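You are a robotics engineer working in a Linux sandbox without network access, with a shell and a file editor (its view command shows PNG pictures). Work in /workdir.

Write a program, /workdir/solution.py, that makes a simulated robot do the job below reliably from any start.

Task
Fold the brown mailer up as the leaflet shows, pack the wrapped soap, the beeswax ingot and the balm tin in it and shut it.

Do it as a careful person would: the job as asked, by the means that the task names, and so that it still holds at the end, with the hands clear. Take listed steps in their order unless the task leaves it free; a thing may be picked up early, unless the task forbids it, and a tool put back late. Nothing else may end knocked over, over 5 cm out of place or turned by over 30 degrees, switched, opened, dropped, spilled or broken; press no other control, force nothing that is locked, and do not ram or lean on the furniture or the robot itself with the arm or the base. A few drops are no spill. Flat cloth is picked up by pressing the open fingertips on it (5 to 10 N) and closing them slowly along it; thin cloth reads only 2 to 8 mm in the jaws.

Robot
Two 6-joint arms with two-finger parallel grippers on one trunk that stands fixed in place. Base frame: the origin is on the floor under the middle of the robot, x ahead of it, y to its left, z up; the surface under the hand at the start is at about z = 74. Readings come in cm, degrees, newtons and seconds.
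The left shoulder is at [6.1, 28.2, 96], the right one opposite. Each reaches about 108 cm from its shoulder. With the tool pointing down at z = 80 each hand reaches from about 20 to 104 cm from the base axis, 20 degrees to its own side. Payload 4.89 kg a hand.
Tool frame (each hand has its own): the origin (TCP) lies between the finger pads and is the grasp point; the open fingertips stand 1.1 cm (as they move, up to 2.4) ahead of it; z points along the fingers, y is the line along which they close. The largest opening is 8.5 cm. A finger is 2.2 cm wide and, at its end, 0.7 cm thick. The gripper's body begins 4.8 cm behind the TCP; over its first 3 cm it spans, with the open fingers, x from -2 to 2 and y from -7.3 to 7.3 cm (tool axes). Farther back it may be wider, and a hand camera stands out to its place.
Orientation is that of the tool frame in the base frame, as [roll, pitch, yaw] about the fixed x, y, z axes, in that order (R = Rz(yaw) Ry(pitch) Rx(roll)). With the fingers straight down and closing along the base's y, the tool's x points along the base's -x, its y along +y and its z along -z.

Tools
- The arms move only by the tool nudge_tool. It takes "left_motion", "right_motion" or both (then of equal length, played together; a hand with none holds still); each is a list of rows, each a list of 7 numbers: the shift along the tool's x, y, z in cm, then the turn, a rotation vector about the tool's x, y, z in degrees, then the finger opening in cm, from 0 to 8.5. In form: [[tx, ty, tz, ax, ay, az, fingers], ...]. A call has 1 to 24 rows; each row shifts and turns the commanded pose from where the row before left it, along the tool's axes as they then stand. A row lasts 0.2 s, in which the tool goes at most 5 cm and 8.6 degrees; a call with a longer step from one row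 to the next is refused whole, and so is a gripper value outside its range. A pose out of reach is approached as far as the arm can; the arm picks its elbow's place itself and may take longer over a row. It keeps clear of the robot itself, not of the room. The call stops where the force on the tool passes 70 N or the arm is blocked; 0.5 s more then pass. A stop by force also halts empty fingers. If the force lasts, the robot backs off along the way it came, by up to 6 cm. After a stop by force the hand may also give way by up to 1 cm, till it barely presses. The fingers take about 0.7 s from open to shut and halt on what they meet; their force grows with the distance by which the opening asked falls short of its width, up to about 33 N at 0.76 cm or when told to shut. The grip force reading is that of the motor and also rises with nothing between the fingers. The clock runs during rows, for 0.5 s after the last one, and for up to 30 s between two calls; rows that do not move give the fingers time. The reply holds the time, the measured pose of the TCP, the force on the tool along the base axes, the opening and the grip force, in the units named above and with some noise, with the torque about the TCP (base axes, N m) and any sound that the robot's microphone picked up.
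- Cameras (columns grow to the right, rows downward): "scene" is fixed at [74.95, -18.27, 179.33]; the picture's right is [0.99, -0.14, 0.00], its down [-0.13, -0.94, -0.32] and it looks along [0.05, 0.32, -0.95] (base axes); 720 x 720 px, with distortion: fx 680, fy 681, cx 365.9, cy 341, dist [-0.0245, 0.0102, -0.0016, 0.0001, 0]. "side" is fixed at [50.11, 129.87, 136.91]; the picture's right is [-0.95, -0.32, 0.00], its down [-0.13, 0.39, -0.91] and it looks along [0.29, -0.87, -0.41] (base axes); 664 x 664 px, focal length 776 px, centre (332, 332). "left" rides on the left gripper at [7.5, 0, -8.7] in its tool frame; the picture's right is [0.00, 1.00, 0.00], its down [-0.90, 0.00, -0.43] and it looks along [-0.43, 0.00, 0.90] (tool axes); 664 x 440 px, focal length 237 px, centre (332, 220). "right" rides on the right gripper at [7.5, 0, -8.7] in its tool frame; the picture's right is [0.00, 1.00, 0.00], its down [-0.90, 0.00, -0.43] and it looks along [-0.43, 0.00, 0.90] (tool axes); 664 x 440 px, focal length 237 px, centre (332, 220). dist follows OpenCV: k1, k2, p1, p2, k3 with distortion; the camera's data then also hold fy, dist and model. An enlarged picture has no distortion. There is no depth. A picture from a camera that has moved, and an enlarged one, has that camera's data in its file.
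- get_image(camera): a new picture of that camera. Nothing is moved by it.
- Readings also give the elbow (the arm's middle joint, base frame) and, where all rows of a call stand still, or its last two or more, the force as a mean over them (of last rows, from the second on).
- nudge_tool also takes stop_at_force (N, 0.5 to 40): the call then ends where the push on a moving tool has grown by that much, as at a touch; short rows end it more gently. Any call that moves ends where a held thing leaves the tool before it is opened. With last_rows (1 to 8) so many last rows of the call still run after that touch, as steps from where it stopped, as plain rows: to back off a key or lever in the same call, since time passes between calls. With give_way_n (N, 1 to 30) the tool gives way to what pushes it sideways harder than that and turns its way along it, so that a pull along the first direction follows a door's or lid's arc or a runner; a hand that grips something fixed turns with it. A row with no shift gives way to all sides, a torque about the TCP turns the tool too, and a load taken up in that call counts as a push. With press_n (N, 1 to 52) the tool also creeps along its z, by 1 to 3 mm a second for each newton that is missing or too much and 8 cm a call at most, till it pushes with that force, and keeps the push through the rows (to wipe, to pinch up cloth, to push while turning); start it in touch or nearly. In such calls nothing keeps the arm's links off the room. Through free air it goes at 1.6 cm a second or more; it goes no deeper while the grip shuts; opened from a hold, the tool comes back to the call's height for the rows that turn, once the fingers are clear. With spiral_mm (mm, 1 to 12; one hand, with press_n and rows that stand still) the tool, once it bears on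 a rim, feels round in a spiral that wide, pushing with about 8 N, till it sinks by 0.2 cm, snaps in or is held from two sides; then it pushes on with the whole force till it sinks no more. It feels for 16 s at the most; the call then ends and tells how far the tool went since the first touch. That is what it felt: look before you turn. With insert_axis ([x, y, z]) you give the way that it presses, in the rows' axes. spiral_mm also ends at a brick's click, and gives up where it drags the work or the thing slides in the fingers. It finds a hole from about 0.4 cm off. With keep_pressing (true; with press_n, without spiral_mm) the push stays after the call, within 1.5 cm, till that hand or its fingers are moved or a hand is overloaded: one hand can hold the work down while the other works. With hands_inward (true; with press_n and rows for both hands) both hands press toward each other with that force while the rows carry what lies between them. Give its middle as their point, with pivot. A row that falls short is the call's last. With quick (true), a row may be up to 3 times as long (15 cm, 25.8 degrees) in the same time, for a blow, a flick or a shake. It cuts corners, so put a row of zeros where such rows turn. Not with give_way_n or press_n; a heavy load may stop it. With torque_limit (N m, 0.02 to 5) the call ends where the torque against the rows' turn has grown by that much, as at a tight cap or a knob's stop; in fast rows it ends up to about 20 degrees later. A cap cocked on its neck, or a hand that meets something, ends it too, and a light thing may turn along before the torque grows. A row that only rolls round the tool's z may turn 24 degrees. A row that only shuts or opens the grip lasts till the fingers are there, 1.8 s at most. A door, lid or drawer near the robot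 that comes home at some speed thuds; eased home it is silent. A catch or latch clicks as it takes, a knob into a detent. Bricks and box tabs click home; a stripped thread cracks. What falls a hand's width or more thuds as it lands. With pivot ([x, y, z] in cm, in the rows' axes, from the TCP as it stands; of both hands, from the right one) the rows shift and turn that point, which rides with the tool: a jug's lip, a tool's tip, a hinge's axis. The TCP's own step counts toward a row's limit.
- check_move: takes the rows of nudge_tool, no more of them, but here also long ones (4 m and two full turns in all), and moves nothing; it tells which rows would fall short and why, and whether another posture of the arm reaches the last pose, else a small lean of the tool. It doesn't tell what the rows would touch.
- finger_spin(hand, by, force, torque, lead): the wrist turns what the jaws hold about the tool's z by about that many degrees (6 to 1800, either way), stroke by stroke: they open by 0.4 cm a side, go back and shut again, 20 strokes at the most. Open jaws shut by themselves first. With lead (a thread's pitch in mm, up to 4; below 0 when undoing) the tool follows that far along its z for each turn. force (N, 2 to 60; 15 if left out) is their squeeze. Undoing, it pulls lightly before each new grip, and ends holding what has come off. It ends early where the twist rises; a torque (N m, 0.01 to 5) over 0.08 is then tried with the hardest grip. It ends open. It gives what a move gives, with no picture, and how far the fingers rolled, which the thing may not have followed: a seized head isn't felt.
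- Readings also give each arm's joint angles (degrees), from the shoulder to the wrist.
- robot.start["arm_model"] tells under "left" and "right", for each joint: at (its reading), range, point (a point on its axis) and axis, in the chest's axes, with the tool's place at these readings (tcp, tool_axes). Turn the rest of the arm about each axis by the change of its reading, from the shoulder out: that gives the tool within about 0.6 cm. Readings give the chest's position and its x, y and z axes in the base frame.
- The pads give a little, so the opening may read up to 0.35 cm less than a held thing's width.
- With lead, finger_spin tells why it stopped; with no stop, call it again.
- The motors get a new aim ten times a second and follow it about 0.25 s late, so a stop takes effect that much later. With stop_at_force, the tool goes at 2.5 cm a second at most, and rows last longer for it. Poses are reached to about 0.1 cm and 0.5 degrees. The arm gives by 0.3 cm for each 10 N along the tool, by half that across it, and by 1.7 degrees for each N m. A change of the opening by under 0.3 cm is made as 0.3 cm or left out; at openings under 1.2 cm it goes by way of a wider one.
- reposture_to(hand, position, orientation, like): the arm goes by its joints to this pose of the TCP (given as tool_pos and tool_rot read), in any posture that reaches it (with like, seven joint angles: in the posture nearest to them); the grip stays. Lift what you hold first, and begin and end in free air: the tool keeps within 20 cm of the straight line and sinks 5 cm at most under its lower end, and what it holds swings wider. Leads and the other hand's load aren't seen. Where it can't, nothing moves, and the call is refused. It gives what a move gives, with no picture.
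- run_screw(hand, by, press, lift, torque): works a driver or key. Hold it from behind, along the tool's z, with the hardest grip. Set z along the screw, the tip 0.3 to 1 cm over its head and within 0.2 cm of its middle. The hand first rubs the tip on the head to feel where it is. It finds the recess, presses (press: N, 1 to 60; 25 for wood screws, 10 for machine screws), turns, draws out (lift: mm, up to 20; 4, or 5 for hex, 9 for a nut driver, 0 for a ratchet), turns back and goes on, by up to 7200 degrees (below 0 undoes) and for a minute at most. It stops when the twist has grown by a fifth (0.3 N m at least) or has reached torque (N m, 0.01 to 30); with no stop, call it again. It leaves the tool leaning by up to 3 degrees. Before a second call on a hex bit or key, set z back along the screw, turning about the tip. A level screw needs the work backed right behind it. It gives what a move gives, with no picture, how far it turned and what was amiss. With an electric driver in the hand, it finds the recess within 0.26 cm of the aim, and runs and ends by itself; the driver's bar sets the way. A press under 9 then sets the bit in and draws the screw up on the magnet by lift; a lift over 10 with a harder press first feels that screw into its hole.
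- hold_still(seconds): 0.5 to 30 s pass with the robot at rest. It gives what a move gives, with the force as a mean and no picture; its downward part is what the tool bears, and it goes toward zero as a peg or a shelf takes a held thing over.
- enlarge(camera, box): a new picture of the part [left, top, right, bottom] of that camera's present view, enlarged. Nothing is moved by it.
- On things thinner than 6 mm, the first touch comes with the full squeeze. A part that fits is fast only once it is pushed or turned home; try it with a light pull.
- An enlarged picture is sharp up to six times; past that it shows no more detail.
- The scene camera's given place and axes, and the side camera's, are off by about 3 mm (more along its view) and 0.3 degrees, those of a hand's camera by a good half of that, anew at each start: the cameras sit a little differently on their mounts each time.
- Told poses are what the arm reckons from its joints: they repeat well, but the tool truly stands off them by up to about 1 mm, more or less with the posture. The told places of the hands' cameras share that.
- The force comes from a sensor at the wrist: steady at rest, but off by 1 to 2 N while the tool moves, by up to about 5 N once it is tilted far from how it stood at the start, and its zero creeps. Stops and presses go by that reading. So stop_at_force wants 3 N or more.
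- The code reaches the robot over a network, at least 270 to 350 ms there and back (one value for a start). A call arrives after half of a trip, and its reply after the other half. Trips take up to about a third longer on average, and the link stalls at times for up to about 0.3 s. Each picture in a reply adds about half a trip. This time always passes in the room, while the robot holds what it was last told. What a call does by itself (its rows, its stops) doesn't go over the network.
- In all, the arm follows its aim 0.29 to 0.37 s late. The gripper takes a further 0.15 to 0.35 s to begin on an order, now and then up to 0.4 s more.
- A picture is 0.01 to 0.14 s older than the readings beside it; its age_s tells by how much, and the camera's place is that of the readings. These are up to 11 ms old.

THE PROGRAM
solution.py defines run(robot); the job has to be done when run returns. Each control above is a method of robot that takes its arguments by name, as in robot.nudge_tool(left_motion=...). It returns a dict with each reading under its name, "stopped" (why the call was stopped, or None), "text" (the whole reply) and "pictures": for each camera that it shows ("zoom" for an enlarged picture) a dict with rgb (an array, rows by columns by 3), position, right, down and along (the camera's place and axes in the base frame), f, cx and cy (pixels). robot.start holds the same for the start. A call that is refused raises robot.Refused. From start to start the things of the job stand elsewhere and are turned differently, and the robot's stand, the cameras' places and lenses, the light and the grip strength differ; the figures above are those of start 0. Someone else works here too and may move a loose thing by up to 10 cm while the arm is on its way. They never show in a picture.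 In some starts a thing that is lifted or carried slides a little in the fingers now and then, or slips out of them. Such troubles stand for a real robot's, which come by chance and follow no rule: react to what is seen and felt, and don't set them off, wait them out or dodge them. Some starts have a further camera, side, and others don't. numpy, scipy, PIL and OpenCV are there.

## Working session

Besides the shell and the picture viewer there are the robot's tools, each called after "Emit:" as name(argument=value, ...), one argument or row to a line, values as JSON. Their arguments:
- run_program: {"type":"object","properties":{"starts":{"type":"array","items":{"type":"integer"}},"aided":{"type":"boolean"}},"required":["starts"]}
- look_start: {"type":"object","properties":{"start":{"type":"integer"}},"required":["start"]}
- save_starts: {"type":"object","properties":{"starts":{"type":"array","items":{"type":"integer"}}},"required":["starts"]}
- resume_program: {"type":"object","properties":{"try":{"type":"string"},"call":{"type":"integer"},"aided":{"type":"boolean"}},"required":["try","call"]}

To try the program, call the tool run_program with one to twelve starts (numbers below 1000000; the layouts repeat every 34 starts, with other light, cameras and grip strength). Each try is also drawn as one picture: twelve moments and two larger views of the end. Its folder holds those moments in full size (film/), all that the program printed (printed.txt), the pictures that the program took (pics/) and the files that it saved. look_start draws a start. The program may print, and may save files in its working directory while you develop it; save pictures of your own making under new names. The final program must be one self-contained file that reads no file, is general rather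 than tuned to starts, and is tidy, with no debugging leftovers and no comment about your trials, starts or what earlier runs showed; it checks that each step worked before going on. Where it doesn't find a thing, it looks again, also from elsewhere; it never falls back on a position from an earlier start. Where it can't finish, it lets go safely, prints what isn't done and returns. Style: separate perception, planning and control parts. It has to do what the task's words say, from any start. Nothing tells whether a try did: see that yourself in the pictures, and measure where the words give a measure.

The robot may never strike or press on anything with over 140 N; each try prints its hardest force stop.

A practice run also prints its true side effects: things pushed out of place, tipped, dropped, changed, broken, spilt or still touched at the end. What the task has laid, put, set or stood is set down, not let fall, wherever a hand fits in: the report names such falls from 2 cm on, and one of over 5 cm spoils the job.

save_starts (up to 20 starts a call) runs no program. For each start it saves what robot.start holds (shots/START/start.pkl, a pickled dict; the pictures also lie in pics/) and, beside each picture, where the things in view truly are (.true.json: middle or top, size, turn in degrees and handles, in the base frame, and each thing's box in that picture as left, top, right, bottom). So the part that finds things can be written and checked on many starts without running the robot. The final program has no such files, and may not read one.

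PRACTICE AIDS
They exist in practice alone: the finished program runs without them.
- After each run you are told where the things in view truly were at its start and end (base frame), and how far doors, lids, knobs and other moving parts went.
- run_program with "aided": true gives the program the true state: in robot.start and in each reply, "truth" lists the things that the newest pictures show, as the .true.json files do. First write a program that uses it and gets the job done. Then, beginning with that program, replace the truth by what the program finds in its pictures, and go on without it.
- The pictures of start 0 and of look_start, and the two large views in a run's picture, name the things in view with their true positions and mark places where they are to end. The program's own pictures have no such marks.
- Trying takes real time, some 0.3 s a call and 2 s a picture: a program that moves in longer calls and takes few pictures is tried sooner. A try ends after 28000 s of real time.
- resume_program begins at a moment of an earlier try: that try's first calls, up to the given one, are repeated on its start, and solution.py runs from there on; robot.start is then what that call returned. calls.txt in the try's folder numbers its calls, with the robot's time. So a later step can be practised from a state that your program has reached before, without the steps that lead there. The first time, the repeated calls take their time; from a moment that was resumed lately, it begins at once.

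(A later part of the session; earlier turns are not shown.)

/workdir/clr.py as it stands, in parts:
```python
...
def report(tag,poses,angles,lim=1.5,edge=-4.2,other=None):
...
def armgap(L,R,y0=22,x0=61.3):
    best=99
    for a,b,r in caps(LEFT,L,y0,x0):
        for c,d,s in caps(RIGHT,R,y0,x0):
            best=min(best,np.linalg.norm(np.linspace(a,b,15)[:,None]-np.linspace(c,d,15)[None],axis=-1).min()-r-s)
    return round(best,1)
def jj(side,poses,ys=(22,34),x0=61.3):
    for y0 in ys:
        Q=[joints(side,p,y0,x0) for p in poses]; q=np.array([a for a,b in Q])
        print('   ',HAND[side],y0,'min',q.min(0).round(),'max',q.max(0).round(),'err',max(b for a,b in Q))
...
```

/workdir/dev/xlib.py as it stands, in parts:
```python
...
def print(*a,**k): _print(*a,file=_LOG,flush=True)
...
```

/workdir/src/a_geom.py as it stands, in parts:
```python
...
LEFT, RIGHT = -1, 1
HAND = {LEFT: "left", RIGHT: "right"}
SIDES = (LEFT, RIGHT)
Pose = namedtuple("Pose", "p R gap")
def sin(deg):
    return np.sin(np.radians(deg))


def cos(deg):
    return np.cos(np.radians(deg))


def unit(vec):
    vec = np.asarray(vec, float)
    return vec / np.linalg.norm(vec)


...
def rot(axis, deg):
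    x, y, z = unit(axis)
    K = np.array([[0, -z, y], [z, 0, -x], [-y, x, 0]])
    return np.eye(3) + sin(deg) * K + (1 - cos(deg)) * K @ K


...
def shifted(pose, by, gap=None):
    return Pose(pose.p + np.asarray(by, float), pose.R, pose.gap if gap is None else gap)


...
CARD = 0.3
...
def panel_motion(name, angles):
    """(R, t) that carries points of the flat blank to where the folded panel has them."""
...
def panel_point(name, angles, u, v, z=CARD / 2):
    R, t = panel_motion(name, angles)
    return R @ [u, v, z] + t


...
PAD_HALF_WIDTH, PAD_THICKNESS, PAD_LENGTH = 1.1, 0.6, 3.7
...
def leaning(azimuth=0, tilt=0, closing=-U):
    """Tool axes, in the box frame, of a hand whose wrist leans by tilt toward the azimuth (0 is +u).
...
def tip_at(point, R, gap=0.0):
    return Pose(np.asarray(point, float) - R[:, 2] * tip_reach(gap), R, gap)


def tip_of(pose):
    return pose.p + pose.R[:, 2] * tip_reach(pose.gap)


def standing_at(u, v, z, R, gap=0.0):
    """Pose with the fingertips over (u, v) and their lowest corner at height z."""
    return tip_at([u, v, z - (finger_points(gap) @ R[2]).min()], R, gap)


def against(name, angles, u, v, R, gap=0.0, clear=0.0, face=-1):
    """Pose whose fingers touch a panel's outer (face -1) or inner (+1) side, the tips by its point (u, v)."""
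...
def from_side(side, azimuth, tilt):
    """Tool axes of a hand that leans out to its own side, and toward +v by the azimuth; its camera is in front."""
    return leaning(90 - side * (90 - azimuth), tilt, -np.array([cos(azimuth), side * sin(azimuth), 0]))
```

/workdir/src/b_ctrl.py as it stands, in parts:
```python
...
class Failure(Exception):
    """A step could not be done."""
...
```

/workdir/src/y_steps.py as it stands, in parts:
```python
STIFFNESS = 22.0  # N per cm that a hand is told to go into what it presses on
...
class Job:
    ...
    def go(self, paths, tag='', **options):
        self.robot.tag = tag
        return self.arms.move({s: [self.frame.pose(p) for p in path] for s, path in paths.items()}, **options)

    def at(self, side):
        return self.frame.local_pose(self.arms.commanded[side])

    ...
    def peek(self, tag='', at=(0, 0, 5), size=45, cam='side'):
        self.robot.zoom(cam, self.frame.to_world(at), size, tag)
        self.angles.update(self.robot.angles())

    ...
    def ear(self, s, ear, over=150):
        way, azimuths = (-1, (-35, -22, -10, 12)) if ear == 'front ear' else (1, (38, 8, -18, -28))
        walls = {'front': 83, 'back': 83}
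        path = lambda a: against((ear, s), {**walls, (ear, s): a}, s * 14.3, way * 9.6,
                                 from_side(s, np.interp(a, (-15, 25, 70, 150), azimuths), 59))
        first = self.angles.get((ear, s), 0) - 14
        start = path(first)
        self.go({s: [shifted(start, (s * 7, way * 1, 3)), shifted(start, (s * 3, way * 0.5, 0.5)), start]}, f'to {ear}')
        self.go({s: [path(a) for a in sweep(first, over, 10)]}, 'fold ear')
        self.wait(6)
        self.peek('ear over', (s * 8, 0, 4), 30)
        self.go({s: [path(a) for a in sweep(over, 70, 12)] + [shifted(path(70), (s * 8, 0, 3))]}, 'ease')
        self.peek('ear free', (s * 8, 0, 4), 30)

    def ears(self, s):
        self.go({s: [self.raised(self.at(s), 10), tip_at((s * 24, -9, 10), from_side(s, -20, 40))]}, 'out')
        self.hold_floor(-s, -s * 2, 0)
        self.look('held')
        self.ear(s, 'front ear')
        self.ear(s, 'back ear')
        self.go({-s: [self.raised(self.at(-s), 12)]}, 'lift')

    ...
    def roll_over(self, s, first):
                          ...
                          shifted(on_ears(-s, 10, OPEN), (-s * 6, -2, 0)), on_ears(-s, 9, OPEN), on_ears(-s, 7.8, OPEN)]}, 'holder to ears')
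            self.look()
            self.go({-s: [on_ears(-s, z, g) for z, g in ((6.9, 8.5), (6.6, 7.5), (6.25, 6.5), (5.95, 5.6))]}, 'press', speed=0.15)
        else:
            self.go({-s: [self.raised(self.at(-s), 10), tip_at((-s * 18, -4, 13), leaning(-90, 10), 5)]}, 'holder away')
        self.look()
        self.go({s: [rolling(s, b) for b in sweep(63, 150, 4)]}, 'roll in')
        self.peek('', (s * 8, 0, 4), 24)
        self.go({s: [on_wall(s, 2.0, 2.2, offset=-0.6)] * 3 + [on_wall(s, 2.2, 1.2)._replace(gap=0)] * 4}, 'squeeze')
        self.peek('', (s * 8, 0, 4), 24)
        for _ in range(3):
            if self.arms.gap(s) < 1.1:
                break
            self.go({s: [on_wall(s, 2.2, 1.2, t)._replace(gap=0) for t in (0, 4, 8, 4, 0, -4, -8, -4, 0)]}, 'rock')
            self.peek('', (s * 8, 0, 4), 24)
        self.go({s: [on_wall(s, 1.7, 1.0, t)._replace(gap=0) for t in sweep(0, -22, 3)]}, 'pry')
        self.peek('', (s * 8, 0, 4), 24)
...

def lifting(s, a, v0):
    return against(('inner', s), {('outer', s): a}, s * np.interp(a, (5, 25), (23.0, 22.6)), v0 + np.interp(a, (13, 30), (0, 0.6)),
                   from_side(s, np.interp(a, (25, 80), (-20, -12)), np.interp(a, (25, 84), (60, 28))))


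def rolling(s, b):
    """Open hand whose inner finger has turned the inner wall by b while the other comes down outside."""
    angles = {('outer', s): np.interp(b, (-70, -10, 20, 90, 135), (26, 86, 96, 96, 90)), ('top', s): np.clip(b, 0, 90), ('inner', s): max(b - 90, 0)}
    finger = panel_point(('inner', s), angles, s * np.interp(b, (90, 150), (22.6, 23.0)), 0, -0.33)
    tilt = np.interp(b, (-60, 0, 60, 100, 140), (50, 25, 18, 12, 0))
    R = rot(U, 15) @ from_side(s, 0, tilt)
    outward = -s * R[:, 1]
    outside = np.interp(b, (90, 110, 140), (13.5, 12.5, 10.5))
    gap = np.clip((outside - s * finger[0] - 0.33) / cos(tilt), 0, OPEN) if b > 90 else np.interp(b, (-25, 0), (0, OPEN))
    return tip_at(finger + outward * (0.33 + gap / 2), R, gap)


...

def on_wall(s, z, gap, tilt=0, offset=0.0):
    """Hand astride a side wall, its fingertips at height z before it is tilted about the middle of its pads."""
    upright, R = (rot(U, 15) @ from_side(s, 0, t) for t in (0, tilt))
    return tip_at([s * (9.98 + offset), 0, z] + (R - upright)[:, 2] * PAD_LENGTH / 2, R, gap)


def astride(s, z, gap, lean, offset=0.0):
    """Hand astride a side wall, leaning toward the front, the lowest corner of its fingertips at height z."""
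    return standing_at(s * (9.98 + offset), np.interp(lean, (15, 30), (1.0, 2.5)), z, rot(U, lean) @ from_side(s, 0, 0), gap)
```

```bash
cd /workdir; python3 - <<'EOF'
import re
s=open('src/y_steps.py').read()
a=s.index("        self.go({s: [on_wall(s, 2.0, 2.2, offset=-0.6)] * 3")
b=s.index("def lifting")
s=s[:a]+'''        self.go({s: [astride(s, 1.8, 2.2, -0.6)] * 3 + [astride(s, 1.8, 0.9)._replace(gap=0)] * 4}, 'squeeze')
        self.peek('', (s * 8, 0, 4), 24)
        width = self.arms.gap(s)
        for gap, force in ((width - 0.04, 25), (width + 0.15, 40)):
            self.go({s: [astride(s, 1.5, gap)] * 3}, 'ease')
            self.go({s: [astride(s, 1.0 - force / STIFFNESS, gap)] * 2}, 'seat', speed=0.3)
            self.peek('', (s * 8, 0, 4), 24)
        self.go({s: [astride(s, 1.6, gap), astride(s, 1.6, 4), astride(s, 1.6, 4), shifted(astride(s, 9, 4), (0, -3, 0)), tip_at((s * 20, -6, 14), leaning(-90, 10), 4)],
                 -s: [self.at(-s)] * 3 + [shifted(self.at(-s), (0, 0, 2)), shifted(self.at(-s), (-s * 8, 0, 4))]}, 'away')
        self.peek('', (0, 0, 4), 34)


'''+s[b:]
s=s.replace("(22.6, 23.0)), 0, -0.33)","(22.6, 23.0)), 1.5, -0.33)").replace("R = rot(U, 15) @ from_side(s, 0, tilt)\n    outward","R = rot(U, 25) @ from_side(s, 0, tilt)\n    outward")
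a=s.index("def on_wall")
s=s[:a]+'''def astride(s, z, gap, offset=0.0):
    """Hand astride a side wall, leaning toward the front, the lowest corner of its fingertips at height z."""
    return standing_at(s * (9.98 + offset), 1.5, z, rot(U, 25) @ from_side(s, 0, 0), gap)
'''
open('src/y_steps.py','w').write(s)
EOF
./mk e18; python3 - <<'EOF'
exec(open('/workdir/clr.py').read())
exec(open('/workdir/src/y_steps.py').read().split('def lifting')[1].join(['def lifting','']))
for s in SIDES:
    bs=list(range(-60,151,15))
    A=[{'front':85,'back':85,('front ear',1):90,('back ear',1):90,('front ear',-1):85,('back ear',-1):85,('outer', s): np.interp(b, (-70, -10, 20, 90, 135), (26, 86, 96, 96, 90)), ('top', s): np.clip(b, 0, 90), ('inner', s): max(b - 90, 0)} for b in bs]
    P=[rolling(s,b) for b in bs]
    report(HAND[s],P,A,2.5); jj(s,P+[astride(s,1,1)])
EOF
```

```text
left pad-Lback ear -0.1@14; pad-Linner -0.1@14; pad-Louter 0.0@14; link-Louter 0.0@14; link-Lfront ear 0.1@14; link-Ltop 0.1@14; pad-Lfront ear 0.1@14; link-Linner 0.2@0; link-Lback ear 0.2@14; pad-Ltop 0.3@14; pad-floor 1.9@14; pad-table 2.2@14; body-Ltop 2.3@14; body-Linner 2.4@14
    left 22 min [-37.  19. 116. 123.  39. -60.] max [ -3.  31. 129. 185.  89.  -2.] err 0.0
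    left 34 min [-47.  20. 105. 106.  44. -73.] max [-18.  34. 130. 185.  82. -16.] err 0.0
right pad-Rinner -0.1@14; pad-Router 0.0@14; link-Router 0.0@14; link-Rtop 0.1@14; link-Rinner 0.2@0; pad-Rtop 0.3@14; pad-Rback ear 0.3@14; pad-Rfront ear 0.3@14; link-Rfront ear 0.4@14; link-Rback ear 0.7@14; pad-floor 1.9@14; pad-table 2.2@14; body-Rtop 2.3@14; body-Rinner 2.4@14
    right 22 min [ 11.  36.  84. 152.  45.  13.] max [ 40.  49. 113. 192. 106.  37.] err 0.0
    right 34 min [ 22.  44.  60. 138.  53.  26.] max [ 46.  60. 101. 193. 108.  44.] err 0.0
```

Emit:
resume_program(
  try="026_start33",
  call=84,
  aided=true,
)

```text
start 33: the program ran to its end; ended at 274 s after 28 calls; force stops 1, the hardest at 70 N; side effects: none; picture: runs/037_start33/film.png
truly, at the start (base frame, cm): brown mailer middle [73.3, 28.8, 74.1], turned -97.0 degrees; wrapped soap middle [89.6, -13.8, 75.8], turned -15.0 degrees; brown mailer inside top [73.7, 28.8, 74.3], turned -97.0 degrees; beeswax ingot middle [87.5, -21.7, 75.7], turned -15.0 degrees; balm tin middle [85.5, -29.7, 75.7], turned -15.0 degrees; brown mailer front wall middle [63.6, 30.0, 74.1], turned to 0.0 degrees (shut 90.0, open 0.0); brown mailer right front ear middle [62.2, 17.2, 74.1], turned to -0.0 degrees (shut 90.0, open 0.0); brown mailer right outer wall middle [71.7, 15.2, 74.1], turned to 0.0 degrees (shut 90.0, open 0.0); brown mailer right wall top middle [71.3, 11.5, 74.1], turned to 0.0 degrees (shut 90.0, open 0.0); brown mailer back wall middle [83.0, 27.7, 74.1], turned to -0.0 degrees (shut 90.0, open 0.0); brown mailer right inner wall middle [70.8, 7.8, 74.1], turned to 0.0 degrees (shut 90.0, open 0.0); brown mailer left front ear middle [65.2, 42.8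, 74.1], turned to -0.0 degrees (shut 90.0, open 0.0); brown mailer right back ear middle [81.4, 14.9, 74.1], turned to 0.0 degrees (shut 90.0, open 0.0); brown mailer left outer wall middle [74.9, 42.5, 74.1], turned to 0.0 degrees (shut 90.0, open 0.0); brown mailer left wall top middle [75.3, 46.2, 74.1], turned to 0.0 degrees (shut 90.0, open 0.0); brown mailer left back ear middle [84.4, 40.5, 74.1], turned to 0.0 degrees (shut 90.0, open 0.0)
truly, at the end (base frame, cm): brown mailer middle [59.5, 19.3, 74.1], turned -94.0 degrees; wrapped soap middle [89.6, -13.8, 75.8], turned -15.0 degrees; brown mailer inside top [59.9, 19.3, 74.3], turned -94.0 degrees; beeswax ingot middle [87.5, -21.7, 75.7], turned -15.0 degrees; balm tin middle [85.5, -29.7, 75.7], turned -15.0 degrees; brown mailer front wall middle [52.6, 19.8, 77.5], turned to 81.1 degrees (shut 90.0, open 0.0); brown mailer back wall middle [66.5, 18.8, 77.5], turned to 79.0 degrees (shut 90.0, open 0.0); brown mailer left front ear middle [56.1, 30.5, 77.8], turned to 70.8 degrees (shut 90.0, open 0.0); brown mailer right front ear middle [54.7, 9.4, 77.8], turned to 84.2 degrees (shut 90.0, open 0.0); brown mailer left back ear middle [64.8, 30.0, 77.9], turned to 67.2 degrees (shut 90.0, open 0.0); brown mailer right back ear middle [62.9, 8.6, 77.9], turned to 82.5 degrees (shut 90.0, open 0.0); brown mailer right outer wall middle [58.6, 7.0, 76.9], turned to 53.1 degrees (shut 90.0, open 0.0); brown mailer right inner wall middle [58.7, 7.9, 81.9], turned to 56.7 degrees (shut 90.0, open 0.0); brown mailer left outer wall middle [60.6, 33.0, 74.2], turned to 0.2 degrees (shut 90.0, open 0.0); brown mailer lid middle [68.5, 18.6, 86.9], turned to -1.0 degrees (shut 90.0, open 0.0); brown mailer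 right wall top middle [58.4, 5.0, 79.9], turned to 41.9 degrees (shut 90.0, open 0.0)
truly, parts that move: brown mailer front wall turns from 90 (shut) to 0 (open) degrees: 0 at the start, 0 to 82 on the way, 81.1 at the end; brown mailer right front ear turns from 90 (shut) to 0 (open) degrees: -0 at the start, -0 to 108.4 on the way, 84.2 at the end; brown mailer right outer wall turns from 90 (shut) to 0 (open) degrees: 0 at the start, 0 to 94.4 on the way, 53.1 at the end; brown mailer right wall top turns from 90 (shut) to 0 (open) degrees: 0 at the start, 0 to 98.5 on the way, 41.9 at the end; brown mailer back wall turns from 90 (shut) to 0 (open) degrees: -0 at the start, -0 to 91 on the way, 79 at the end; brown mailer right inner wall turns from 90 (shut) to 0 (open) degrees: 0 at the start, 0 to 98.5 on the way, 56.7 at the end; brown mailer left front ear turns from 90 (shut) to 0 (open) degrees: -0 at the start, -0 to 84.6 on the way, 70.8 at the end; brown mailer right back ear turns from 90 (shut) to 0 (open) degrees: 0 at the start, 0 to 106.6 on the way, 82.5 at the end
FAIL the arm was stopped: stopped in row 7 (right hand): the force on the tool passed its limit at 70 N (the readings are from after the stop); the commanded pose is now the measured one
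```

```bash
cd /workdir; ./lg 037 +1 230
```

```text
/workdir/runs/037_start33
[1] resume LOOK scene ([61.3, 21.9, 74.1], -91.0, 0) front=76.0 Lfear=84.6 back=72.9 Lbear=82.6 Rinner=1.3 Rtop=1.3 Rfear=84.1 Router=42.9 Rbear=82.3
[2] roll t=225.3 | l [-3.56 0.1 0.18] F[-1.6 -6.6 42.8] g7.53/22 p3 | r [10.85 2.12 10. ] F[2.4 0. 2.1] g8.6/0 p31
[3] t=227.4 | l [-3.56 0.11 0.18] F[-2.3 -6.9 43.1] g7.53/22 p3 | r [9.09 2. 8.14] F[2.6 0.4 3. ] g8.6/0 p33
[4] holder to ears t=228.8 stopped in row 3 (left hand): the held thing left the tool; the commanded pose is now the measured one | l [-3.62 0.01 6.99] F[-0.2 0.6 -0.2] g7.03/0 p3
[5] t=234.5 | l [-9.38 0.04 8.8 ] F[ 0.2 0. -0.3] g8.51/0 p-28
[6] LOOK scene ([61.4, 22.6, 74.1], -91.0, 0) Rtop=54.5 Rinner=11.5 Router=93.0 Rbear=104.3 Lfear=84.3 Lbear=82.3 Rfear=102.6
[7] press t=239.3 | l [-9.48 0.12 7.25] F[-1.7 0.9 14.1] g5.71/0 p-30
[8] LOOK scene ([61.4, 22.6, 74.1], -91.0, 0) Rtop=59.5 Rinner=10.4 Lbear=76.3 Lfear=77.8 Router=90.3 Rbear=90.0 Rfear=90.0
[9] roll in t=245.3 | l [-9.46 0.12 7.22] F[-0.8 0.8 12.9] g5.71/0 p-30 | r [8.73 1.42 2.83] F[3.3 0. 5.8] g3.56/3 p40
[10] LOOK side ([61.4, 22.6, 74.1], -91.0, 0) Rinner=50.2 Router=89.7 Rtop=98.4 Rbear=89.6 Rfear=89.6 Lbear=76.6 Lfear=77.6
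[11] LOOK side ([61.4, 22.6, 74.1], -91.0, 0) Rinner=50.2 Router=89.7 Rtop=98.4 Rbear=89.6 Rfear=89.6 Lbear=76.6 Lfear=77.6
[12] squeeze t=248.5 | l [-9.42 0.12 7.22] F[-0.3 0.5 12.4] g5.71/0 p-30 | r [9.62 1.41 2.61] F[-6.7 0.5 7.7] g2.04/25 p39
[13] LOOK side ([61.3, 22.5, 74.1], -91.0, 0) Rinner=82.8 Router=89.1 Rtop=84.2 Rbear=89.6 Rfear=89.5 Lbear=76.0 Lfear=77.0
[14] ease t=251.2 | l [-9.4 0.12 7.21] F[-0. 0.6 12. ] g5.71/0 p-30 | r [9.79 1.4 1.99] F[-2.3 -0.3 3.4] g2.07/4 p39
[15] seat t=253.0 stopped in row 3 (right hand): the held thing left the tool; the commanded pose is now the measured one | l [-9.41 0.12 7.3 ] F[-0.1 -0.6 4.7] g5.68/0 p-30 | r [9.94 1.4 1.1 ] F[-0.1 -1. 1.5] g1.99/0 p39
[16] t=255.0 | l [-9.41 0.13 7.38] F[ 0.2 -0.7 6.2] g5.63/0 p-30 | r [9.95 1.5 1.03] F[ 2.3 -2.7 13.7] g1.99/0 p39
[17] LOOK side ([61.3, 22.3, 74.1], -90.0, 0) Rinner=97.7 Router=89.4 Rbear=89.5 Rtop=74.6 Rfear=89.5 Lbear=71.6 Lfear=74.0 back=89.9
[18] ease t=257.8 | l [-9.42 0.13 7.38] F[ 0.2 -1.1 6.9] g5.63/0 p-30 | r [9.97 1.46 2.01] F[ 0.1 -0.6 0.8] g2.27/0 p39
[19] seat t=260.6 | l [-9.41 0.1 7.4 ] F[-0.2 -0.5 5.9] g5.6/0 p-30 | r [9.84 1.38 0.96] F[-0.9 -5.9 26.3] g2.32/1 p39
[20] LOOK side ([61.3, 22.3, 74.1], -90.0, 0) Rinner=90.4 Router=89.2 Rbear=89.5 Rtop=79.1 Rfear=89.5 Lfear=73.6 Lbear=71.3 back=89.8
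[21] away t=263.8 | l [-17.39 0.08 11.14] F[ 0.2 0.1 -0.5] g5.6/0 p-37 | r [20.03 -6.1 14.11] F[-0.1 -0.4 0.1] g4.03/0 p33
[22] LOOK side ([59.5, 22.2, 74.1], -94.0, 0) Linner=0.9 Ltop=1.1 Lbear=66.9 Rtop=55.6 Lfear=70.7 Rinner=56.5 Rfear=84.2 Router=53.3
[23] LOOK scene ([59.5, 22.2, 74.1], -94.0, 0) Linner=0.9 Ltop=1.1 Lbear=66.9 Rtop=55.6 Lfear=70.7 Rinner=56.5 Rfear=84.2 Router=53.3
[24] out t=268.0 | l [-26.01 -6.11 12.27] F[ 0.1 0.5 -0.3] g0.0/24 p-43
[25] to hold t=270.9 | r [2.63 0.1 2.95] F[-8.1 -2.7 25.6] g6.08/3 p40
[26] hold t=273.4 stopped in row 7 (right hand): the force on the tool passed its limit at 70 N (the readings are from after the stop); the commanded pose is now the measured one | r [2.71 0.22 0.62] F[-1. -1. 0.6] g5.99/0 p41 ['s
FAIL the arm was stopped: stopped in row 7 (right hand): the force on the tool passed its limit at 70 N (the readings are from after the stop); the commanded pose is now the measured one clock: 273.4
left_tool_pos: [54.63, 50.05, 88.13]
left_tool_rot: [-140.1, 0.1, -163.2]
left_contact_force: [0.3, 0.1, 0.5]
left_ft_torque: [0.04, 0.07, -0.03]
left_finger_gap: 0.0
left_gripper_force: 23.2
left_joint angles: [-43.1, 13.9, 0.0, 119.9, 113.5, 54.9, -32.8]
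left_elbow: [13.91, 48.39, 137.3]
right_tool_pos: [59.46, 19.68, 76.52]
right_tool_rot: [-173.9, -0.5, -138.3]
right_contact_force: [-0.9, 1.1, 0.6]
right_ft_torque: [-0.14, -0.15, -0.03]
right_finger_gap: 5.99
right_gripper_force: 0.0
right_joint angles: [41.4, 58.3, 0.0, 58.6, 116.3, 96.1, -0.3]
right_elbow: [32.6, -17.61, 118.41]
right joints allow a turn about the tool's z of: [170.0, -170.0]
chest position: [0.0, -0.01, 96.0]
chest axes: [[1.0, -0.0002, 0.0001], [0.0002, 1.0, 0.0001], [-0.0001, -0.0001, 1.0]]
stops so far: 1, the hardest at 70 N
stopped in row 7 (right hand): the force on the tool passed its limit at 70 N (the readings are from after the stop); the commanded pose is now the measured one
[27] LOOK scene ([59.5, 19.3, 74.1], -94.0, 0) front=81.1 back=79.0 Lfear=70.8 Rfear=84.2 Lbear=67.2 Rbear=82.8 Router=53.1 Rinner=56.7 lid=-1.0 Rtop=41.9
[28] LOOK side ([59.5, 19.3, 74.1], -94.0, 0) front=81.1 back=79.0 Lfear=70.8 Rfear=84.2 Lbear=67.2 Rbear=82.5 Router=53.1 Rinner=56.7 lid=-1.0 Rtop=41.9
```

```bash
cd /workdir; python3 - <<'EOF'
s=open('src/y_steps.py').read()
s=s.replace('''        width = self.arms.gap(s)
''','''        for _ in range(4):
            if self.arms.gap(s) < 1.1:
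                break
            self.go({s: [astride(s, 1.8, 0.9, tilt=t)._replace(gap=0) for t in (4, 8, 10, 10, 5, 0, -4, -6, -3, 0)]}, 'rock')
            self.peek('', (s * 8, 0, 4), 24)
        else:
            raise Failure('not closed')
        width = self.arms.gap(s)
''')
a=s.index("def astride")
s=s[:a]+'''def astride(s, z, gap, offset=0.0, tilt=0):
    """Hand astride a side wall, leaning toward the front, the lowest corner of its fingertips at height z."""
    upright = standing_at(s * (9.98 + offset), 1.5, z, rot(U, 25) @ from_side(s, 0, 0), gap)
    return Pose(upright.p, rot(V, s * tilt) @ upright.R, gap)
'''
open('src/y_steps.py','w').write(s)
EOF
./mk e18
```

```text
(no output)
```

Emit:
resume_program(
  try="026_start33",
  call=84,
  aided=true,
)

```text
start 33: the program ran to its end; ended at 330 s after 53 calls; force stops 0; side effects: none; picture: runs/038_start33/film.png
truly, at the start (base frame, cm): brown mailer middle [73.3, 28.8, 74.1], turned -97.0 degrees; wrapped soap middle [89.6, -13.8, 75.8], turned -15.0 degrees; brown mailer inside top [73.7, 28.8, 74.3], turned -97.0 degrees; beeswax ingot middle [87.5, -21.7, 75.7], turned -15.0 degrees; balm tin middle [85.5, -29.7, 75.7], turned -15.0 degrees; brown mailer front wall middle [63.6, 30.0, 74.1], turned to 0.0 degrees (shut 90.0, open 0.0); brown mailer right front ear middle [62.2, 17.2, 74.1], turned to -0.0 degrees (shut 90.0, open 0.0); brown mailer right outer wall middle [71.7, 15.2, 74.1], turned to 0.0 degrees (shut 90.0, open 0.0); brown mailer right wall top middle [71.3, 11.5, 74.1], turned to 0.0 degrees (shut 90.0, open 0.0); brown mailer back wall middle [83.0, 27.7, 74.1], turned to -0.0 degrees (shut 90.0, open 0.0); brown mailer right inner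 wall middle [70.8, 7.8, 74.1], turned to 0.0 degrees (shut 90.0, open 0.0); brown mailer left front ear middle [65.2, 42.8, 74.1], turned to -0.0 degrees (shut 90.0, open 0.0); brown mailer right back ear middle [81.4, 14.9, 74.1], turned to 0.0 degrees (shut 90.0, open 0.0); brown mailer left outer wall middle [74.9, 42.5, 74.1], turned to 0.0 degrees (shut 90.0, open 0.0); brown mailer left wall top middle [75.3, 46.2, 74.1], turned to 0.0 degrees (shut 90.0, open 0.0); brown mailer left back ear middle [84.4, 40.5, 74.1], turned to 0.0 degrees (shut 90.0, open 0.0)
truly, at the end (base frame, cm): brown mailer middle [61.7, 22.2, 74.1], turned -90.0 degrees; wrapped soap middle [89.6, -13.8, 75.8], turned -15.0 degrees; brown mailer inside top [62.1, 22.2, 74.3], turned -90.0 degrees; beeswax ingot middle [87.5, -21.7, 75.7], turned -15.0 degrees; balm tin middle [85.5, -29.7, 75.7], turned -15.0 degrees; brown mailer left wall top middle [61.7, 32.3, 81.0], turned to 88.2 degrees (shut 90.0, open 0.0); brown mailer left lid wing middle [68.3, 34.0, 87.3], turned to 0.0 degrees (shut 90.0, open 0.0); brown mailer left front ear middle [58.1, 32.3, 77.5], turned to 89.6 degrees (shut 90.0, open 0.0); brown mailer left outer wall middle [61.7, 32.6, 77.6], turned to 89.6 degrees (shut 90.0, open 0.0); brown mailer left inner wall middle [61.7, 31.9, 77.6], turned to 91.2 degrees (shut 90.0, open 0.0); brown mailer right lid wing middle [68.2, 10.5, 87.3], turned to -0.2 degrees (shut 90.0, open 0.0); brown mailer left back ear middle [65.3, 32.2, 77.5], turned to 89.6 degrees (shut 90.0, open 0.0); brown mailer right wall top middle [61.7, 12.2, 81.0], turned to 85.3 degrees (shut 90.0, open 0.0); brown mailer right front ear middle [58.1, 12.2, 77.5], turned to 89.6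 degrees (shut 90.0, open 0.0); brown mailer right outer wall middle [61.7, 11.9, 77.6], turned to 89.6 degrees (shut 90.0, open 0.0); brown mailer right inner wall middle [61.7, 12.6, 77.7], turned to 94.1 degrees (shut 90.0, open 0.0)
truly, parts that move: brown mailer front wall turns from 90 (shut) to 0 (open) degrees: 0 at the start, 0 to 89.2 on the way, 89.2 at the end; brown mailer right front ear turns from 90 (shut) to 0 (open) degrees: -0 at the start, -0 to 108.4 on the way, 89.6 at the end; brown mailer right outer wall turns from 90 (shut) to 0 (open) degrees: 0 at the start, 0 to 94.4 on the way, 89.6 at the end; brown mailer right wall top turns from 90 (shut) to 0 (open) degrees: 0 at the start, 0 to 86.1 on the way, 85.3 at the end; brown mailer back wall turns from 90 (shut) to 0 (open) degrees: -0 at the start, -0 to 89.3 on the way, 89.1 at the end; brown mailer right inner wall turns from 90 (shut) to 0 (open) degrees: 0 at the start, 0 to 112.3 on the way, 94.1 at the end; brown mailer left front ear turns from 90 (shut) to 0 (open) degrees: -0 at the start, -0 to 90 on the way, 89.6 at the end; brown mailer right back ear turns from 90 (shut) to 0 (open) degrees: 0 at the start, 0 to 106.6 on the way, 89.5 at the end
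```

```bash
cd /workdir; ./lg 038 +9 230 | head -60
```

```text
/workdir/runs/038_start33
[9] roll in t=245.5 | l [-9.42 0.1 7.24] F[-0.2 -0.1 14.7] g5.63/0 p-30 | r [8.75 1.41 2.89] F[3.4 0.4 5.5] g3.56/3 p40
[10] LOOK side ([61.4, 22.6, 74.1], -91.0, 0) Rinner=79.7 Router=89.8 Rtop=70.4 Rbear=89.6 Rfear=89.6 Lfear=80.9 Lbear=76.1
[11] LOOK side ([61.4, 22.6, 74.1], -91.0, 0) Rinner=79.7 Router=89.8 Rtop=70.4 Rbear=89.6 Rfear=89.6 Lfear=80.9 Lbear=76.1
[12] squeeze t=247.9 stopped in row 3 (right hand): the held thing left the tool; the commanded pose is now the measured one | l [-9.41 0.11 7.37] F[ 0.5 -0.2 5.1] g5.6/0 p-30 | r [9.43 1.37 2.28] F[ 0.7 -0.5 1.7] g2.27/1 p40
[13] t=249.9 | l [-9.44 0.14 7.4 ] F[ 0. -0.4 7.3] g5.57/0 p-30 | r [10.06 1.55 2.27] F[2.4 0.1 0.1] g0.92/30 p39
[14] LOOK side ([61.4, 22.5, 74.2], -90.0, 0) Rinner=110.9 Router=90.1 Rtop=69.1 Rbear=89.7 Rfear=89.7 Lfear=80.5 Lbear=75.4
[15] ease t=252.5 | l [-9.46 0.14 7.4 ] F[-0.5 0.1 7.2] g5.57/0 p-30 | r [10.03 1.52 1.9 ] F[ 4. -1.4 1.3] g0.92/15 p39
[16] seat t=255.8 stopped in row 7 (right hand): the held thing left the tool; the commanded pose is now the measured one | r [9.99 1.48 1.1 ] F[1.6 0.2 3.5] g0.95/4 p39
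[17] t=257.4 | r [9.95 1.51 0.99] F[ 3.4 -0.7 15.5] g0.95/4 p39 ['heard: click, click']
[18] LOOK side ([61.5, 22.6, 74.1], -90.0, 0) Router=89.7 Rinner=99.7 Rbear=89.6 Rtop=80.2 Rfear=89.6 Lfear=80.1 Lbear=75.7 back=89.1
[19] ease t=260.9 | r [9.93 1.48 1.92] F[ 0.3 -0.1 0.5] g1.09/0 p39
[20] seat t=263.6 | r [9.88 1.42 0.92] F[ 2.2 -5. 25.3] g1.12/1 p39
[21] LOOK side ([61.6, 22.6, 74.1], -90.0, 0) Rinner=94.1 Router=89.9 Rbear=89.6 Rtop=86.1 Rfear=89.6 Lfear=79.2 Lbear=75.0 back=89.2
[22] away t=266.8 | l [-17.44 0.11 11.32] F[ 0.1 0.4 -0.7] g5.57/0 p-37 | r [20.01 -6.1 13.91] F[-0.4 -1. 0.1] g4.0/0 p33
[23] LOOK side ([61.6, 22.6, 74.1], -90.0, 0) Lfear=78.0 Lbear=73.9 Rtop=85.9 Rfear=89.6 Router=89.6 Rinner=93.5
[24] LOOK scene ([61.6, 22.6, 74.1], -90.0, 0) Lbear=73.9 Lfear=78.0 Rtop=85.9 Rfear=89.6 Router=89.6 Rinner=93.5
[25] out t=271.0 | l [-26.05 -5.98 12.51] F[ 0.1 0.5 -0.1] g0.0/24 p-43
[26] to hold t=273.9 | r [ 2.96 -0.07 1.48] F[-0.5 -0.6 0.7] g6.05/0 p39
[27] hold t=276.9 | r [ 2.97 -0.07 0.15] F[ 7.2 -6.9 31.6] g6.33/11 p39
[28] LOOK scene ([61.6, 22.6, 74.1], -90.0, 0) Rinner=93.5 front=89.2 back=89.3 Router=89.6 Rfear=89.6 Rbear=89.6 Rtop=85.9 lid=0.7 Lfear=78.0 Lbear=73.9
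[29] under strip t=279.7 | l [-22.84 -6.19 -1.71] F[0.3 0.2 0. ] g0.0/24 p-47 | r [ 2.96 -0.06 0.15] F[ 6.4 -6.7 31.3] g6.33/12 p39
[30] lift strip t=284.9 | l [-10.89 -5.48 12.95] F[-0.6 -0.5 0.3] g0.0/24 p-21 | r [ 2.91 -0.02 0.16] F[ 6.5 -6.2 31.5] g6.33/12 p39
[31] strip up LOOK side ([61.7, 22.6, 74.1], -90.0, 0) Rinner=93.6 front=87.3 Linner=5.3 back=87.2 Router=89.6 Rfear=89.5 Rbear=89.5 Rtop=85.8 Ltop=5.9 Lfear=89.1 Louter=85.9
[32] ease strip t=287.9 | l [-22.85 -5.54 8.4 ] F[0.7 0.3 1. ] g0.0/25 p-43 | r [ 2.9 -0.01 0.16] F[ 7. -6.1 31.9] g6.33/12 p39
[33] strip free LOOK scene ([61.7, 22.6, 74.1], -90.0, 0) Rinner=93.6 front=87.4 back=87.3 Router=89.6 Rfear=89.5 Rbear=89.5 Rtop=85.8 Linner=1.4 Ltop=1.3 Lfear=84.7
[34] roll t=294.1 | l [-10.89 2.25 10.45] F[-1.6 1.4 1.5] g8.51/0 p-17 | r [ 2.91 -0.08 0.16] F[ 5.4 -4.8 31. ] g6.33/12 p39
[35] t=296.2 | l [-9.17 2.11 8.55] F[-1. 0.5 1.7] g8.51/0 p-13 | r [ 2.91 -0.08 0.16] F[ 5. -4.6 31.1] g6.33/12 p39
[36] holder away t=297.9 stopped in row 3 (right hand): the held thing left the tool; the commanded pose is now the measured one | r [ 3.06 -0.22 9.41] F[-0.2 -0.3 0.1] g6.92/2 p39
[37] t=300.3 | r [18.02 -3.99 12.96] F[-0.5 -0.6 0.3] g4.96/0 p33
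[38] LOOK scene ([61.7, 22.2, 74.1], -91.0, 0) Ltop=56.3 Linner=10.5 Louter=90.4 Lbear=90.0 Lfear=90.0 Rtop=85.8 back=87.4 Rfear=89.5
[39] roll in t=306.3 | l [-8.74 1.51 3.22] F[2.3 1.3 3.3] g3.44/1 p-3
[40] LOOK side ([61.8, 22.1, 74.1], -90.0, 0) Linner=50.0 Ltop=98.1 Louter=88.9 Lbear=89.5 Lfear=89.5 back=87.5 front=87.6 Rtop=85.8
[41] squeeze t=309.0 | l [-9.96 1.51 2.93] F[2.4 1. 6.6] g1.99/25 p-5
[42] LOOK side ([61.7, 22.6, 74.1], -91.0, 0) Linner=81.4 Louter=89.1 Ltop=85.3 Lbear=89.5 Lfear=89.5 back=87.5 front=87.6 Rtop=85.8 Rfear=89.5
[43] rock t=313.2 | l [-10.05 1.57 2.78] F[0.9 1.8 4.5] g0.92/25 p-5
[44] LOOK side ([61.8, 22.2, 74.2], -90.0, 0) Linner=104.5 Louter=89.8 Ltop=75.7 Lbear=89.6 Lfear=89.6 back=87.6 Rtop=85.7 front=87.6 Rfear=89.5
[45] ease t=317.4 | l [-10.01 1.43 2.46] F[1.1 0.6 1.1] g1.88/0 p-5 ['heard: click, click']
[46] seat t=320.3 | l [-10. 1.46 1.05] F[ 1.1 -0.2 10.2] g0.95/3 p-5
[47] LOOK side ([61.7, 22.2, 74.2], -90.0, 0) Louter=89.7 Linner=97.5 Lbear=89.6 Ltop=82.8 Lfear=89.6 back=89.0 Rtop=85.3 front=89.1 Rfear=89.6
[48] ease t=322.9 | l [-10.02 1.42 2.43] F[1. 1.2 0.6] g1.12/0 p-5
[49] seat t=325.7 | l [-9.98 1.41 0.92] F[ 0.4 -0.8 20.3] g1.12/0 p-5
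[50] LOOK side ([61.7, 22.2, 74.1], -90.0, 0) Louter=89.7 Linner=91.2 Lbear=89.6 Ltop=88.2 Lfear=89.6 back=89.1 Rtop=85.3 front=89.2 Rfear=89.6
[51] away t=328.7 | l [-19.99 -6.09 14.5 ] F[-0. 1. 0.8] g4.0/0 p-18 | r [25.62 -3.97 17.04] F[-0.4 -0.4 0.1] g4.96/0 p27
[52] LOOK side ([61.7, 22.2, 74.1], -90.0, 0) Ltop=88.2 Lfear=89.6 Louter=89.6 Linner=91.2 Lbear=89.6 Rtop=85.3 Rfear=89.6 Router=89.6 Rinner=94.1
[53] LOOK scene ([61.7, 22.2, 74.1], -90.0, 0) Ltop=88.2 Lfear=89.6 Louter=89.6 Linner=91.2 Lbear=89.6 Rtop=85.3 Rfear=89.6 Router=89.6 Rinner=94.1
```

```bash
cd /workdir; cat >> src/a_geom.py <<'EOF'


def gripping(name, angles, u, v, away, camera, gap=0.0):
    """Pose whose fingertips pinch a panel at its point (u, v).

    `away` points from there to the wrist and `camera` to the camera's side, both as on the flat blank.
    """
    z = -unit(away)
    x = unit(camera - z * (camera @ z))
    Rp, t = panel_motion(name, angles)
    return tip_at(Rp @ [u, v, CARD / 2] + t, Rp @ np.column_stack([x, np.cross(z, x), z]), gap)


TRAY = {"front": 89, "back": 89, **{(name, s): 90 for s in SIDES for name in ("front ear", "back ear", "outer", "top", "inner")}}
EOF
cat > /tmp/w.py <<'EOF'
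exec(open('/workdir/clr.py').read())
def wing(s,W,L,tau=42,gap=0,back=0): 
    away=np.array([s*sin(tau),cos(tau),0])
    return gripping(('wing',s),{**TRAY,'lid':L,('wing',s):W},s*11.7+back*away[0],21.2+back*away[1],away,V,gap)
for tau in (35,42,50):
  print('tau',tau)
  seq=[(0,0),(30,0),(60,0),(93,0),(93,25),(93,48)]
  for s in SIDES:
    P=[wing(s,W,L,tau,0.3) for W,L in seq]; A=[{**TRAY,'lid':L,'flap':58,('wing',1):W,('wing',-1):W} for W,L in seq]
    report(HAND[s],P,A,2.5,edge=-13,other=[wing(-s,W,L,tau) for W,L in seq]); jj(s,P,x0=70)
  print([armgap(wing(-1,W,L,tau),wing(1,W,L,tau),22,70) for W,L in seq],[armgap(wing(-1,W,L,tau),wing(1,W,L,tau),34,70) for W,L in seq])
for cam in (U,-U):
    P=[gripping('flap',{**TRAY,'flap':F},0,28.2,V,cam) for F in (0,30,60,90,105)]
    report('flap',P,[{**TRAY,'flap':F} for F in (0,30,60,90,105)],3,edge=-13); jj(LEFT,P,x0=70); jj(RIGHT,P,x0=70)
EOF
python3 /tmp/w.py
```

```text
tau 35
left pad-Lwing -0.0@1; link-flap 0.1@5; link-Lwing 0.4@1; body-flap 0.9@4; pad-lid 1.4@3; link-Ltop 2.0@5; link-Linner 2.2@5; link-Louter 2.2@5; pad-Ltop 2.3@5; link-front 2.4@5; pad-flap 2.4@5; hand-other 5.2@3
    left 22 min [ -17.   25.   80.  104.   56. -179.] max [ -2.  60. 127. 265.  91. 143.] err 0.0
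    left 34 min [ -27.   24.   74.   95.   56. -190.] max [-15.  60. 130. 268.  83. 131.] err 0.0
right pad-Rwing -0.0@1; link-flap 0.1@5; link-Rwing 0.4@1; body-flap 0.9@4; pad-lid 1.4@3; link-Rtop 2.0@5; link-Rinner 2.2@5; link-Router 2.2@5; pad-Rtop 2.3@5; link-front 2.4@5; pad-flap 2.4@5; hand-other 5.2@3
    right 22 min [  18.   44.   61.  123.   57. -169.] max [ 45.  71.  81. 222. 136. 179.] err 0.0
    right 34 min [  26.   55.   40.  118.   58. -167.] max [ 52.  82.  58. 203. 143. 186.] err 0.0
[np.float64(30.7), np.float64(27.9), np.float64(20.0), np.float64(7.2), np.float64(7.2), np.float64(7.2)] [np.float64(30.7), np.float64(27.9), np.float64(20.0), np.float64(7.0), np.float64(7.1), np.float64(7.2)]
tau 42
left pad-Lwing -0.0@2; link-Lwing 0.4@1; link-flap 1.0@3; body-flap 1.1@4; pad-lid 1.5@3; link-Ltop 1.5@5; link-Louter 1.7@5; link-Linner 1.7@5; link-front 1.8@5; link-Lfront ear 2.0@5; pad-Ltop 2.3@5; hand-other 5.2@3
    left 22 min [ -19.   26.   80.  101.   49. -179.] max [ -2.  65. 127. 273.  91. 144.] err 0.0
    left 34 min [ -29.   25.   72.   90.   48. -190.] max [-16.  65. 130. 276.  82. 132.] err 0.0
right pad-Rwing -0.0@2; link-Rwing 0.4@1; link-flap 1.0@3; body-flap 1.1@4; pad-lid 1.5@3; link-Rtop 1.5@5; link-Router 1.7@5; link-Rinner 1.7@5; link-front 1.8@5; link-Rfront ear 2.0@5; pad-Rtop 2.3@5; hand-other 5.2@3
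    right 22 min [  16.   44.   65.  128.   50. -177.] max [ 45.  76.  83. 231. 137. 179.] err 0.0
    right 34 min [  24.   54.   33.  127.   52. -176.] max [ 52.  90.  64. 211. 144. 185.] err 0.0
[np.float64(33.5), np.float64(30.2), np.float64(21.4), np.float64(6.9), np.float64(6.9), np.float64(6.9)] [np.float64(33.5), np.float64(30.2), np.float64(21.3), np.float64(6.7), np.float64(6.9), np.float64(6.9)]
tau 50
left pad-Lwing -0.0@1; link-Lwing 0.4@1; link-Ltop 0.8@5; link-Louter 0.9@5; link-Linner 1.0@5; link-front 1.0@5; link-Lfront ear 1.2@5; pad-lid 1.6@3; pad-Ltop 1.9@5; body-flap 1.9@3; link-flap 2.0@3; pad-Louter 2.0@5; pad-Linner 2.1@5; conn-table 2.3@5; pad-Lfront ear 2.3@5; hand-other 5.1@3
    left 22 min [ -22.   29.   79.   95.   41. -179.] max [ -2.  70. 125. 281.  91. 146.] err 0.0
    left 34 min [ -32.   28.   70.   83.   41. -189.] max [-16.  70. 128. 284.  80. 133.] err 0.0
right pad-Rwing -0.0@1; link-Rwing 0.4@1; link-Rtop 0.8@5; link-Router 0.9@5; link-Rinner 1.0@5; link-front 1.0@5; link-Rfront ear 1.2@5; pad-lid 1.6@3; pad-Rtop 1.9@5; body-flap 1.9@3; pad-Rinner 2.0@5; link-flap 2.0@3; pad-Router 2.1@5; conn-table 2.3@5; pad-Rfront ear 2.3@5; hand-other 5.1@3
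    right 22 min [  14.   46.   58.  135.   42. -185.] max [ 45.  82.  87. 240. 137. 180.] err 0.0
    right 34 min [  23.   55.    0.  136.   45. -187.] max [ 52. 107.  68. 209. 143. 185.] err 0.1
[np.float64(36.3), np.float64(32.7), np.float64(22.7), np.float64(6.6), np.float64(6.6), np.float64(5.2)] [np.float64(36.3), np.float64(32.7), np.float64(22.7), np.float64(6.5), np.float64(6.6), np.float64(5.4)]
flap pad-flap -0.1@4; link-flap 0.2@3; pad-lid 2.1@4
    left 22 min [  5.  23.  67. 101.  90.  88.] max [  9.  64. 117. 271.  99.  96.] err 0.0
    left 34 min [ -8.  20.  72. 103.  82.  85.] max [ -4.  63. 122. 276.  90.  92.] err 0.0
    right 22 min [  34.   58.    7.   79.   89. -104.] max [ 47.  98.  59. 219. 137. -54.] err 5.9
    right 34 min [  39.   70.  -11.   90.   88. -101.] max [ 52. 103.  15. 211. 138. -50.] err 11.3
flap pad-flap -0.1@4; link-flap 0.2@3; pad-lid 2.1@4
    left 22 min [  5.  23.  67. 101.  90. -92.] max [  9.  64. 117. 271.  99. -84.] err 0.0
    left 34 min [ -8.  20.  72. 103.  82. -95.] max [ -4.  63. 122. 276.  90. -88.] err 0.0
    right 22 min [34. 58.  7. 79. 89. 76.] max [ 47.  98.  59. 219. 137. 126.] err 6.0
    right 34 min [39. 70. -3. 86. 89. 78.] max [ 52. 103.  15. 205. 141. 130.] err 12.3
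```

```bash
cd /workdir; cat >> src/y_steps.py <<'EOF'


def holding_wall(s, z=4.0, gap=0.9):
    """Hand that pinches the front part of a side wall."""
    return standing_at(s * 9.98, -2.5, z, rot(U, 25) @ from_side(s, 0, 0), gap)


def folding_wing(s, a):
    """Hand whose front finger has turned a wing by a, while the other finger backs up the lid."""
    name, angles = ('wing', s), {**TRAY, ('wing', s): a}
    R = leaning(90 - s * 90, 62, -s * V)
    Rp, t = panel_motion(name, angles)
    finger = np.array([(x, y, z) for x in (-1.1, 1.1) for y in (0, s * PAD_THICKNESS) for z in (0, -1.0)]) @ R.T
    spot = Rp @ [s * 13.5, 19.8, 0] + t - Rp[:, 2] * (finger @ Rp[:, 2]).max()
    behind = panel_point('lid', angles, 0, 19.8, 0)[1] + np.interp(a, (90, 130), (1.0, 0))
    gap = max(behind - spot[1], 0)
    return tip_at(spot + V * gap / 2, R, gap)


def folding_flap(a, gap=0.0, back=0.0):
    away = np.array([-sin(20), cos(20), 0])
    return gripping('flap', {**TRAY, 'flap': a}, -2 + back * away[0], 28.3 + back * away[1], away, -U, gap)


def tucking(lid, flap, clear=0.0):
    R = from_side(RIGHT, -65, np.interp(lid + flap, (60, 170), (15, 58)))
    return against('flap', {**TRAY, 'lid': lid, 'flap': flap}, 0, 29.0, R, clear=clear)


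def backstop(clear=0.0):
    return against('back', TRAY, 0, 11.4, from_side(LEFT, 35, 55), clear=clear)
EOF
cat > /tmp/w.py <<'EOF'
exec(open('/workdir/clr.py').read())
exec(open('/workdir/src/y_steps.py').read().split('def lifting')[1].join(['def lifting','']))
Ws=(-15,0,30,60,90,110,130,152)
for s in SIDES:
    P=[folding_wing(s,a) for a in Ws]; print(np.array([[*tip_of(p),p.gap] for p in P]).T, P[0].R[:,0])
    A=[{**TRAY,('wing',s):max(a,0),('wing',-s):90 if s<0 else 0} for a in Ws]
    report(HAND[s],P,A,2.5,edge=-13,other=holding_wall(-s)); jj(s,P,x0=70,ys=(22,26))
    report('holder',[holding_wall(s)],{**TRAY,('wing',s):90,'flap':100},3); jj(s,[holding_wall(s)],x0=70,ys=(22,26))
Fs=(0,30,60,90,102)
P=[folding_flap(a,.3) for a in Fs]; report('flap',P,[{**TRAY,'flap':a,('wing',1):90,('wing',-1):90} for a in Fs],3,edge=-13,other=holding_wall(1)); jj(LEFT,P,x0=70,ys=(22,26))
print([armgap(p,holding_wall(1),22,70) for p in P])
seq=((0,58),(15,75),(35,95),(50,108),(62,108),(68,104))
A=[{**TRAY,'lid':l,'flap':f,('wing',1):90,('wing',-1):90} for l,f in seq]
P=[tucking(*q) for q in seq]; report('tuck',P,A,3,edge=-13,other=backstop()); jj(RIGHT,P,x0=70,ys=(22,26))
print([armgap(backstop(),p,22,70) for p in P])
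report('stop',[backstop()],A[0],3); jj(LEFT,[backstop()],x0=70,ys=(22,26))
for a in A: print(panel_point('flap',a,0,31.8,0))
EOF
python3 /tmp/w.py
```

```text
[[-13.1 -13.5 -13.4 -12.1  -9.9  -8.3  -6.8  -5.6]
 [  8.8   7.6   6.5   5.6   5.1   4.8   4.9   5.5]
 [ 13.5  13.5  13.6  13.6  13.6  13.6  13.6  13.6]
 [  0.    0.4   2.5   4.4   5.4   4.9   3.8   2.5]] [-0.5 -0.  -0.9]
left pad-Lwing -0.1@1; pad-lid -0.0@7; link-Lwing -0.0@7; link-lid -0.0@7; link-flap 1.7@7
    left 22 min [ -24.   41.   72.   82.   33. -134.] max [ -18.   47.   84.   94.   36. -125.] err 0.0
    left 26 min [ -27.   42.   69.   78.   35. -137.] max [ -22.   48.   82.   89.   38. -130.] err 0.0
holder pad-Louter -0.0@0; pad-Linner -0.0@0; pad-Ltop 0.1@0; pad-Lfront ear 0.3@0; link-Louter 0.4@0; link-Linner 0.4@0; link-Ltop 0.5@0; link-front 0.5@0; link-Lfront ear 0.7@0; pad-front 1.4@0; pad-Lback ear 2.2@0; conn-Lwing 2.6@0; conn-flap 2.6@0
    left 22 min [ -4.  30. 121. 176.  88.  -4.] max [ -4.  30. 121. 176.  88.  -4.] err 0.0
    left 26 min [ -9.  30. 122. 176.  86.  -8.] max [ -9.  30. 122. 176.  86.  -8.] err 0.0
[[13.1 13.5 13.4 12.1  9.9  8.3  6.8  5.6]
 [ 8.8  7.6  6.5  5.6  5.1  4.8  4.9  5.5]
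 [13.5 13.5 13.6 13.6 13.6 13.6 13.6 13.6]
 [ 0.   0.4  2.5  4.4  5.4  4.9  3.8  2.5]] [ 0.5  0.  -0.9]
right pad-Rwing -0.1@1; pad-lid -0.0@7; link-lid -0.0@7; link-Rwing 0.1@1; link-flap 1.7@7
    right 22 min [ 11.  54.  68. 145.  30. -68.] max [ 17.  58.  75. 155.  32. -57.] err 0.0
    right 26 min [ 14.  56.  62. 148.  31. -63.] max [ 20.  61.  71. 156.  34. -53.] err 0.0
holder pad-Router -0.0@0; pad-Rinner -0.0@0; pad-Rtop 0.1@0; pad-Rfront ear 0.3@0; link-Router 0.4@0; link-Rinner 0.4@0; link-Rtop 0.5@0; link-front 0.5@0; link-Rfront ear 0.7@0; pad-front 1.4@0; pad-Rback ear 2.2@0; conn-Rwing 2.6@0; conn-flap 2.6@0
    right 22 min [ 37.  50.  79. 149. 105.  34.] max [ 37.  50.  79. 149. 105.  34.] err 0.0
    right 26 min [ 39.  53.  72. 145. 105.  36.] max [ 39.  53.  72. 145. 105.  36.] err 0.0
flap pad-flap -0.0@2; link-flap 0.1@4; pad-lid 1.9@4; hand-other 4.5@4
    left 22 min [ -6.  21.  73. 103.  64. -94.] max [ -4.  61. 120. 271.  70. -89.] err 0.0
    left 26 min [-12.  21.  74. 102.  58. -98.] max [ -7.  61. 122. 272.  70. -87.] err 0.0
[np.float64(18.4), np.float64(12.2), np.float64(8.6), np.float64(7.7), np.float64(7.8)]
tuck pad-flap -0.1@0; link-flap 1.2@0; pad-front 1.2@5; pad-lid 2.2@2; link-lid 2.3@5; link-front 2.5@5
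    right 22 min [ 36.  47.  25. 101.  93. 100.] max [ 44.  61.  86. 199. 106. 102.] err 0.0
    right 26 min [ 38.  50.  -2.  88.  93. 102.] max [ 46.  75.  79. 195. 108. 104.] err 0.9
[np.float64(12.3), np.float64(8.6), np.float64(7.0), np.float64(10.7), np.float64(12.2), np.float64(12.6)]
stop pad-back -0.0@0; cam-Lwing 0.1@0; cam-lid 0.1@0; pad-lid 0.7@0; link-lid 1.0@0; link-back 1.2@0; body-lid 1.3@0; cam-Louter 2.8@0; cam-Ltop 3.0@0
    left 22 min [ -8.  66.  42.  64.  53. -58.] max [ -8.  66.  42.  64.  53. -58.] err 0.0
    left 26 min [-10.  66.  42.  62.  55. -61.] max [-10.  66.  42.  62.  55. -61.] err 0.0
[ 0.   1.7 22.9]
[ 0.  -2.6 19.3]
[ 0.  -5.3 13.5]
[ 0.  -5.4  9.5]
[ 0.  -5.7  7. ]
[ 0.  -6.   5.7]
```

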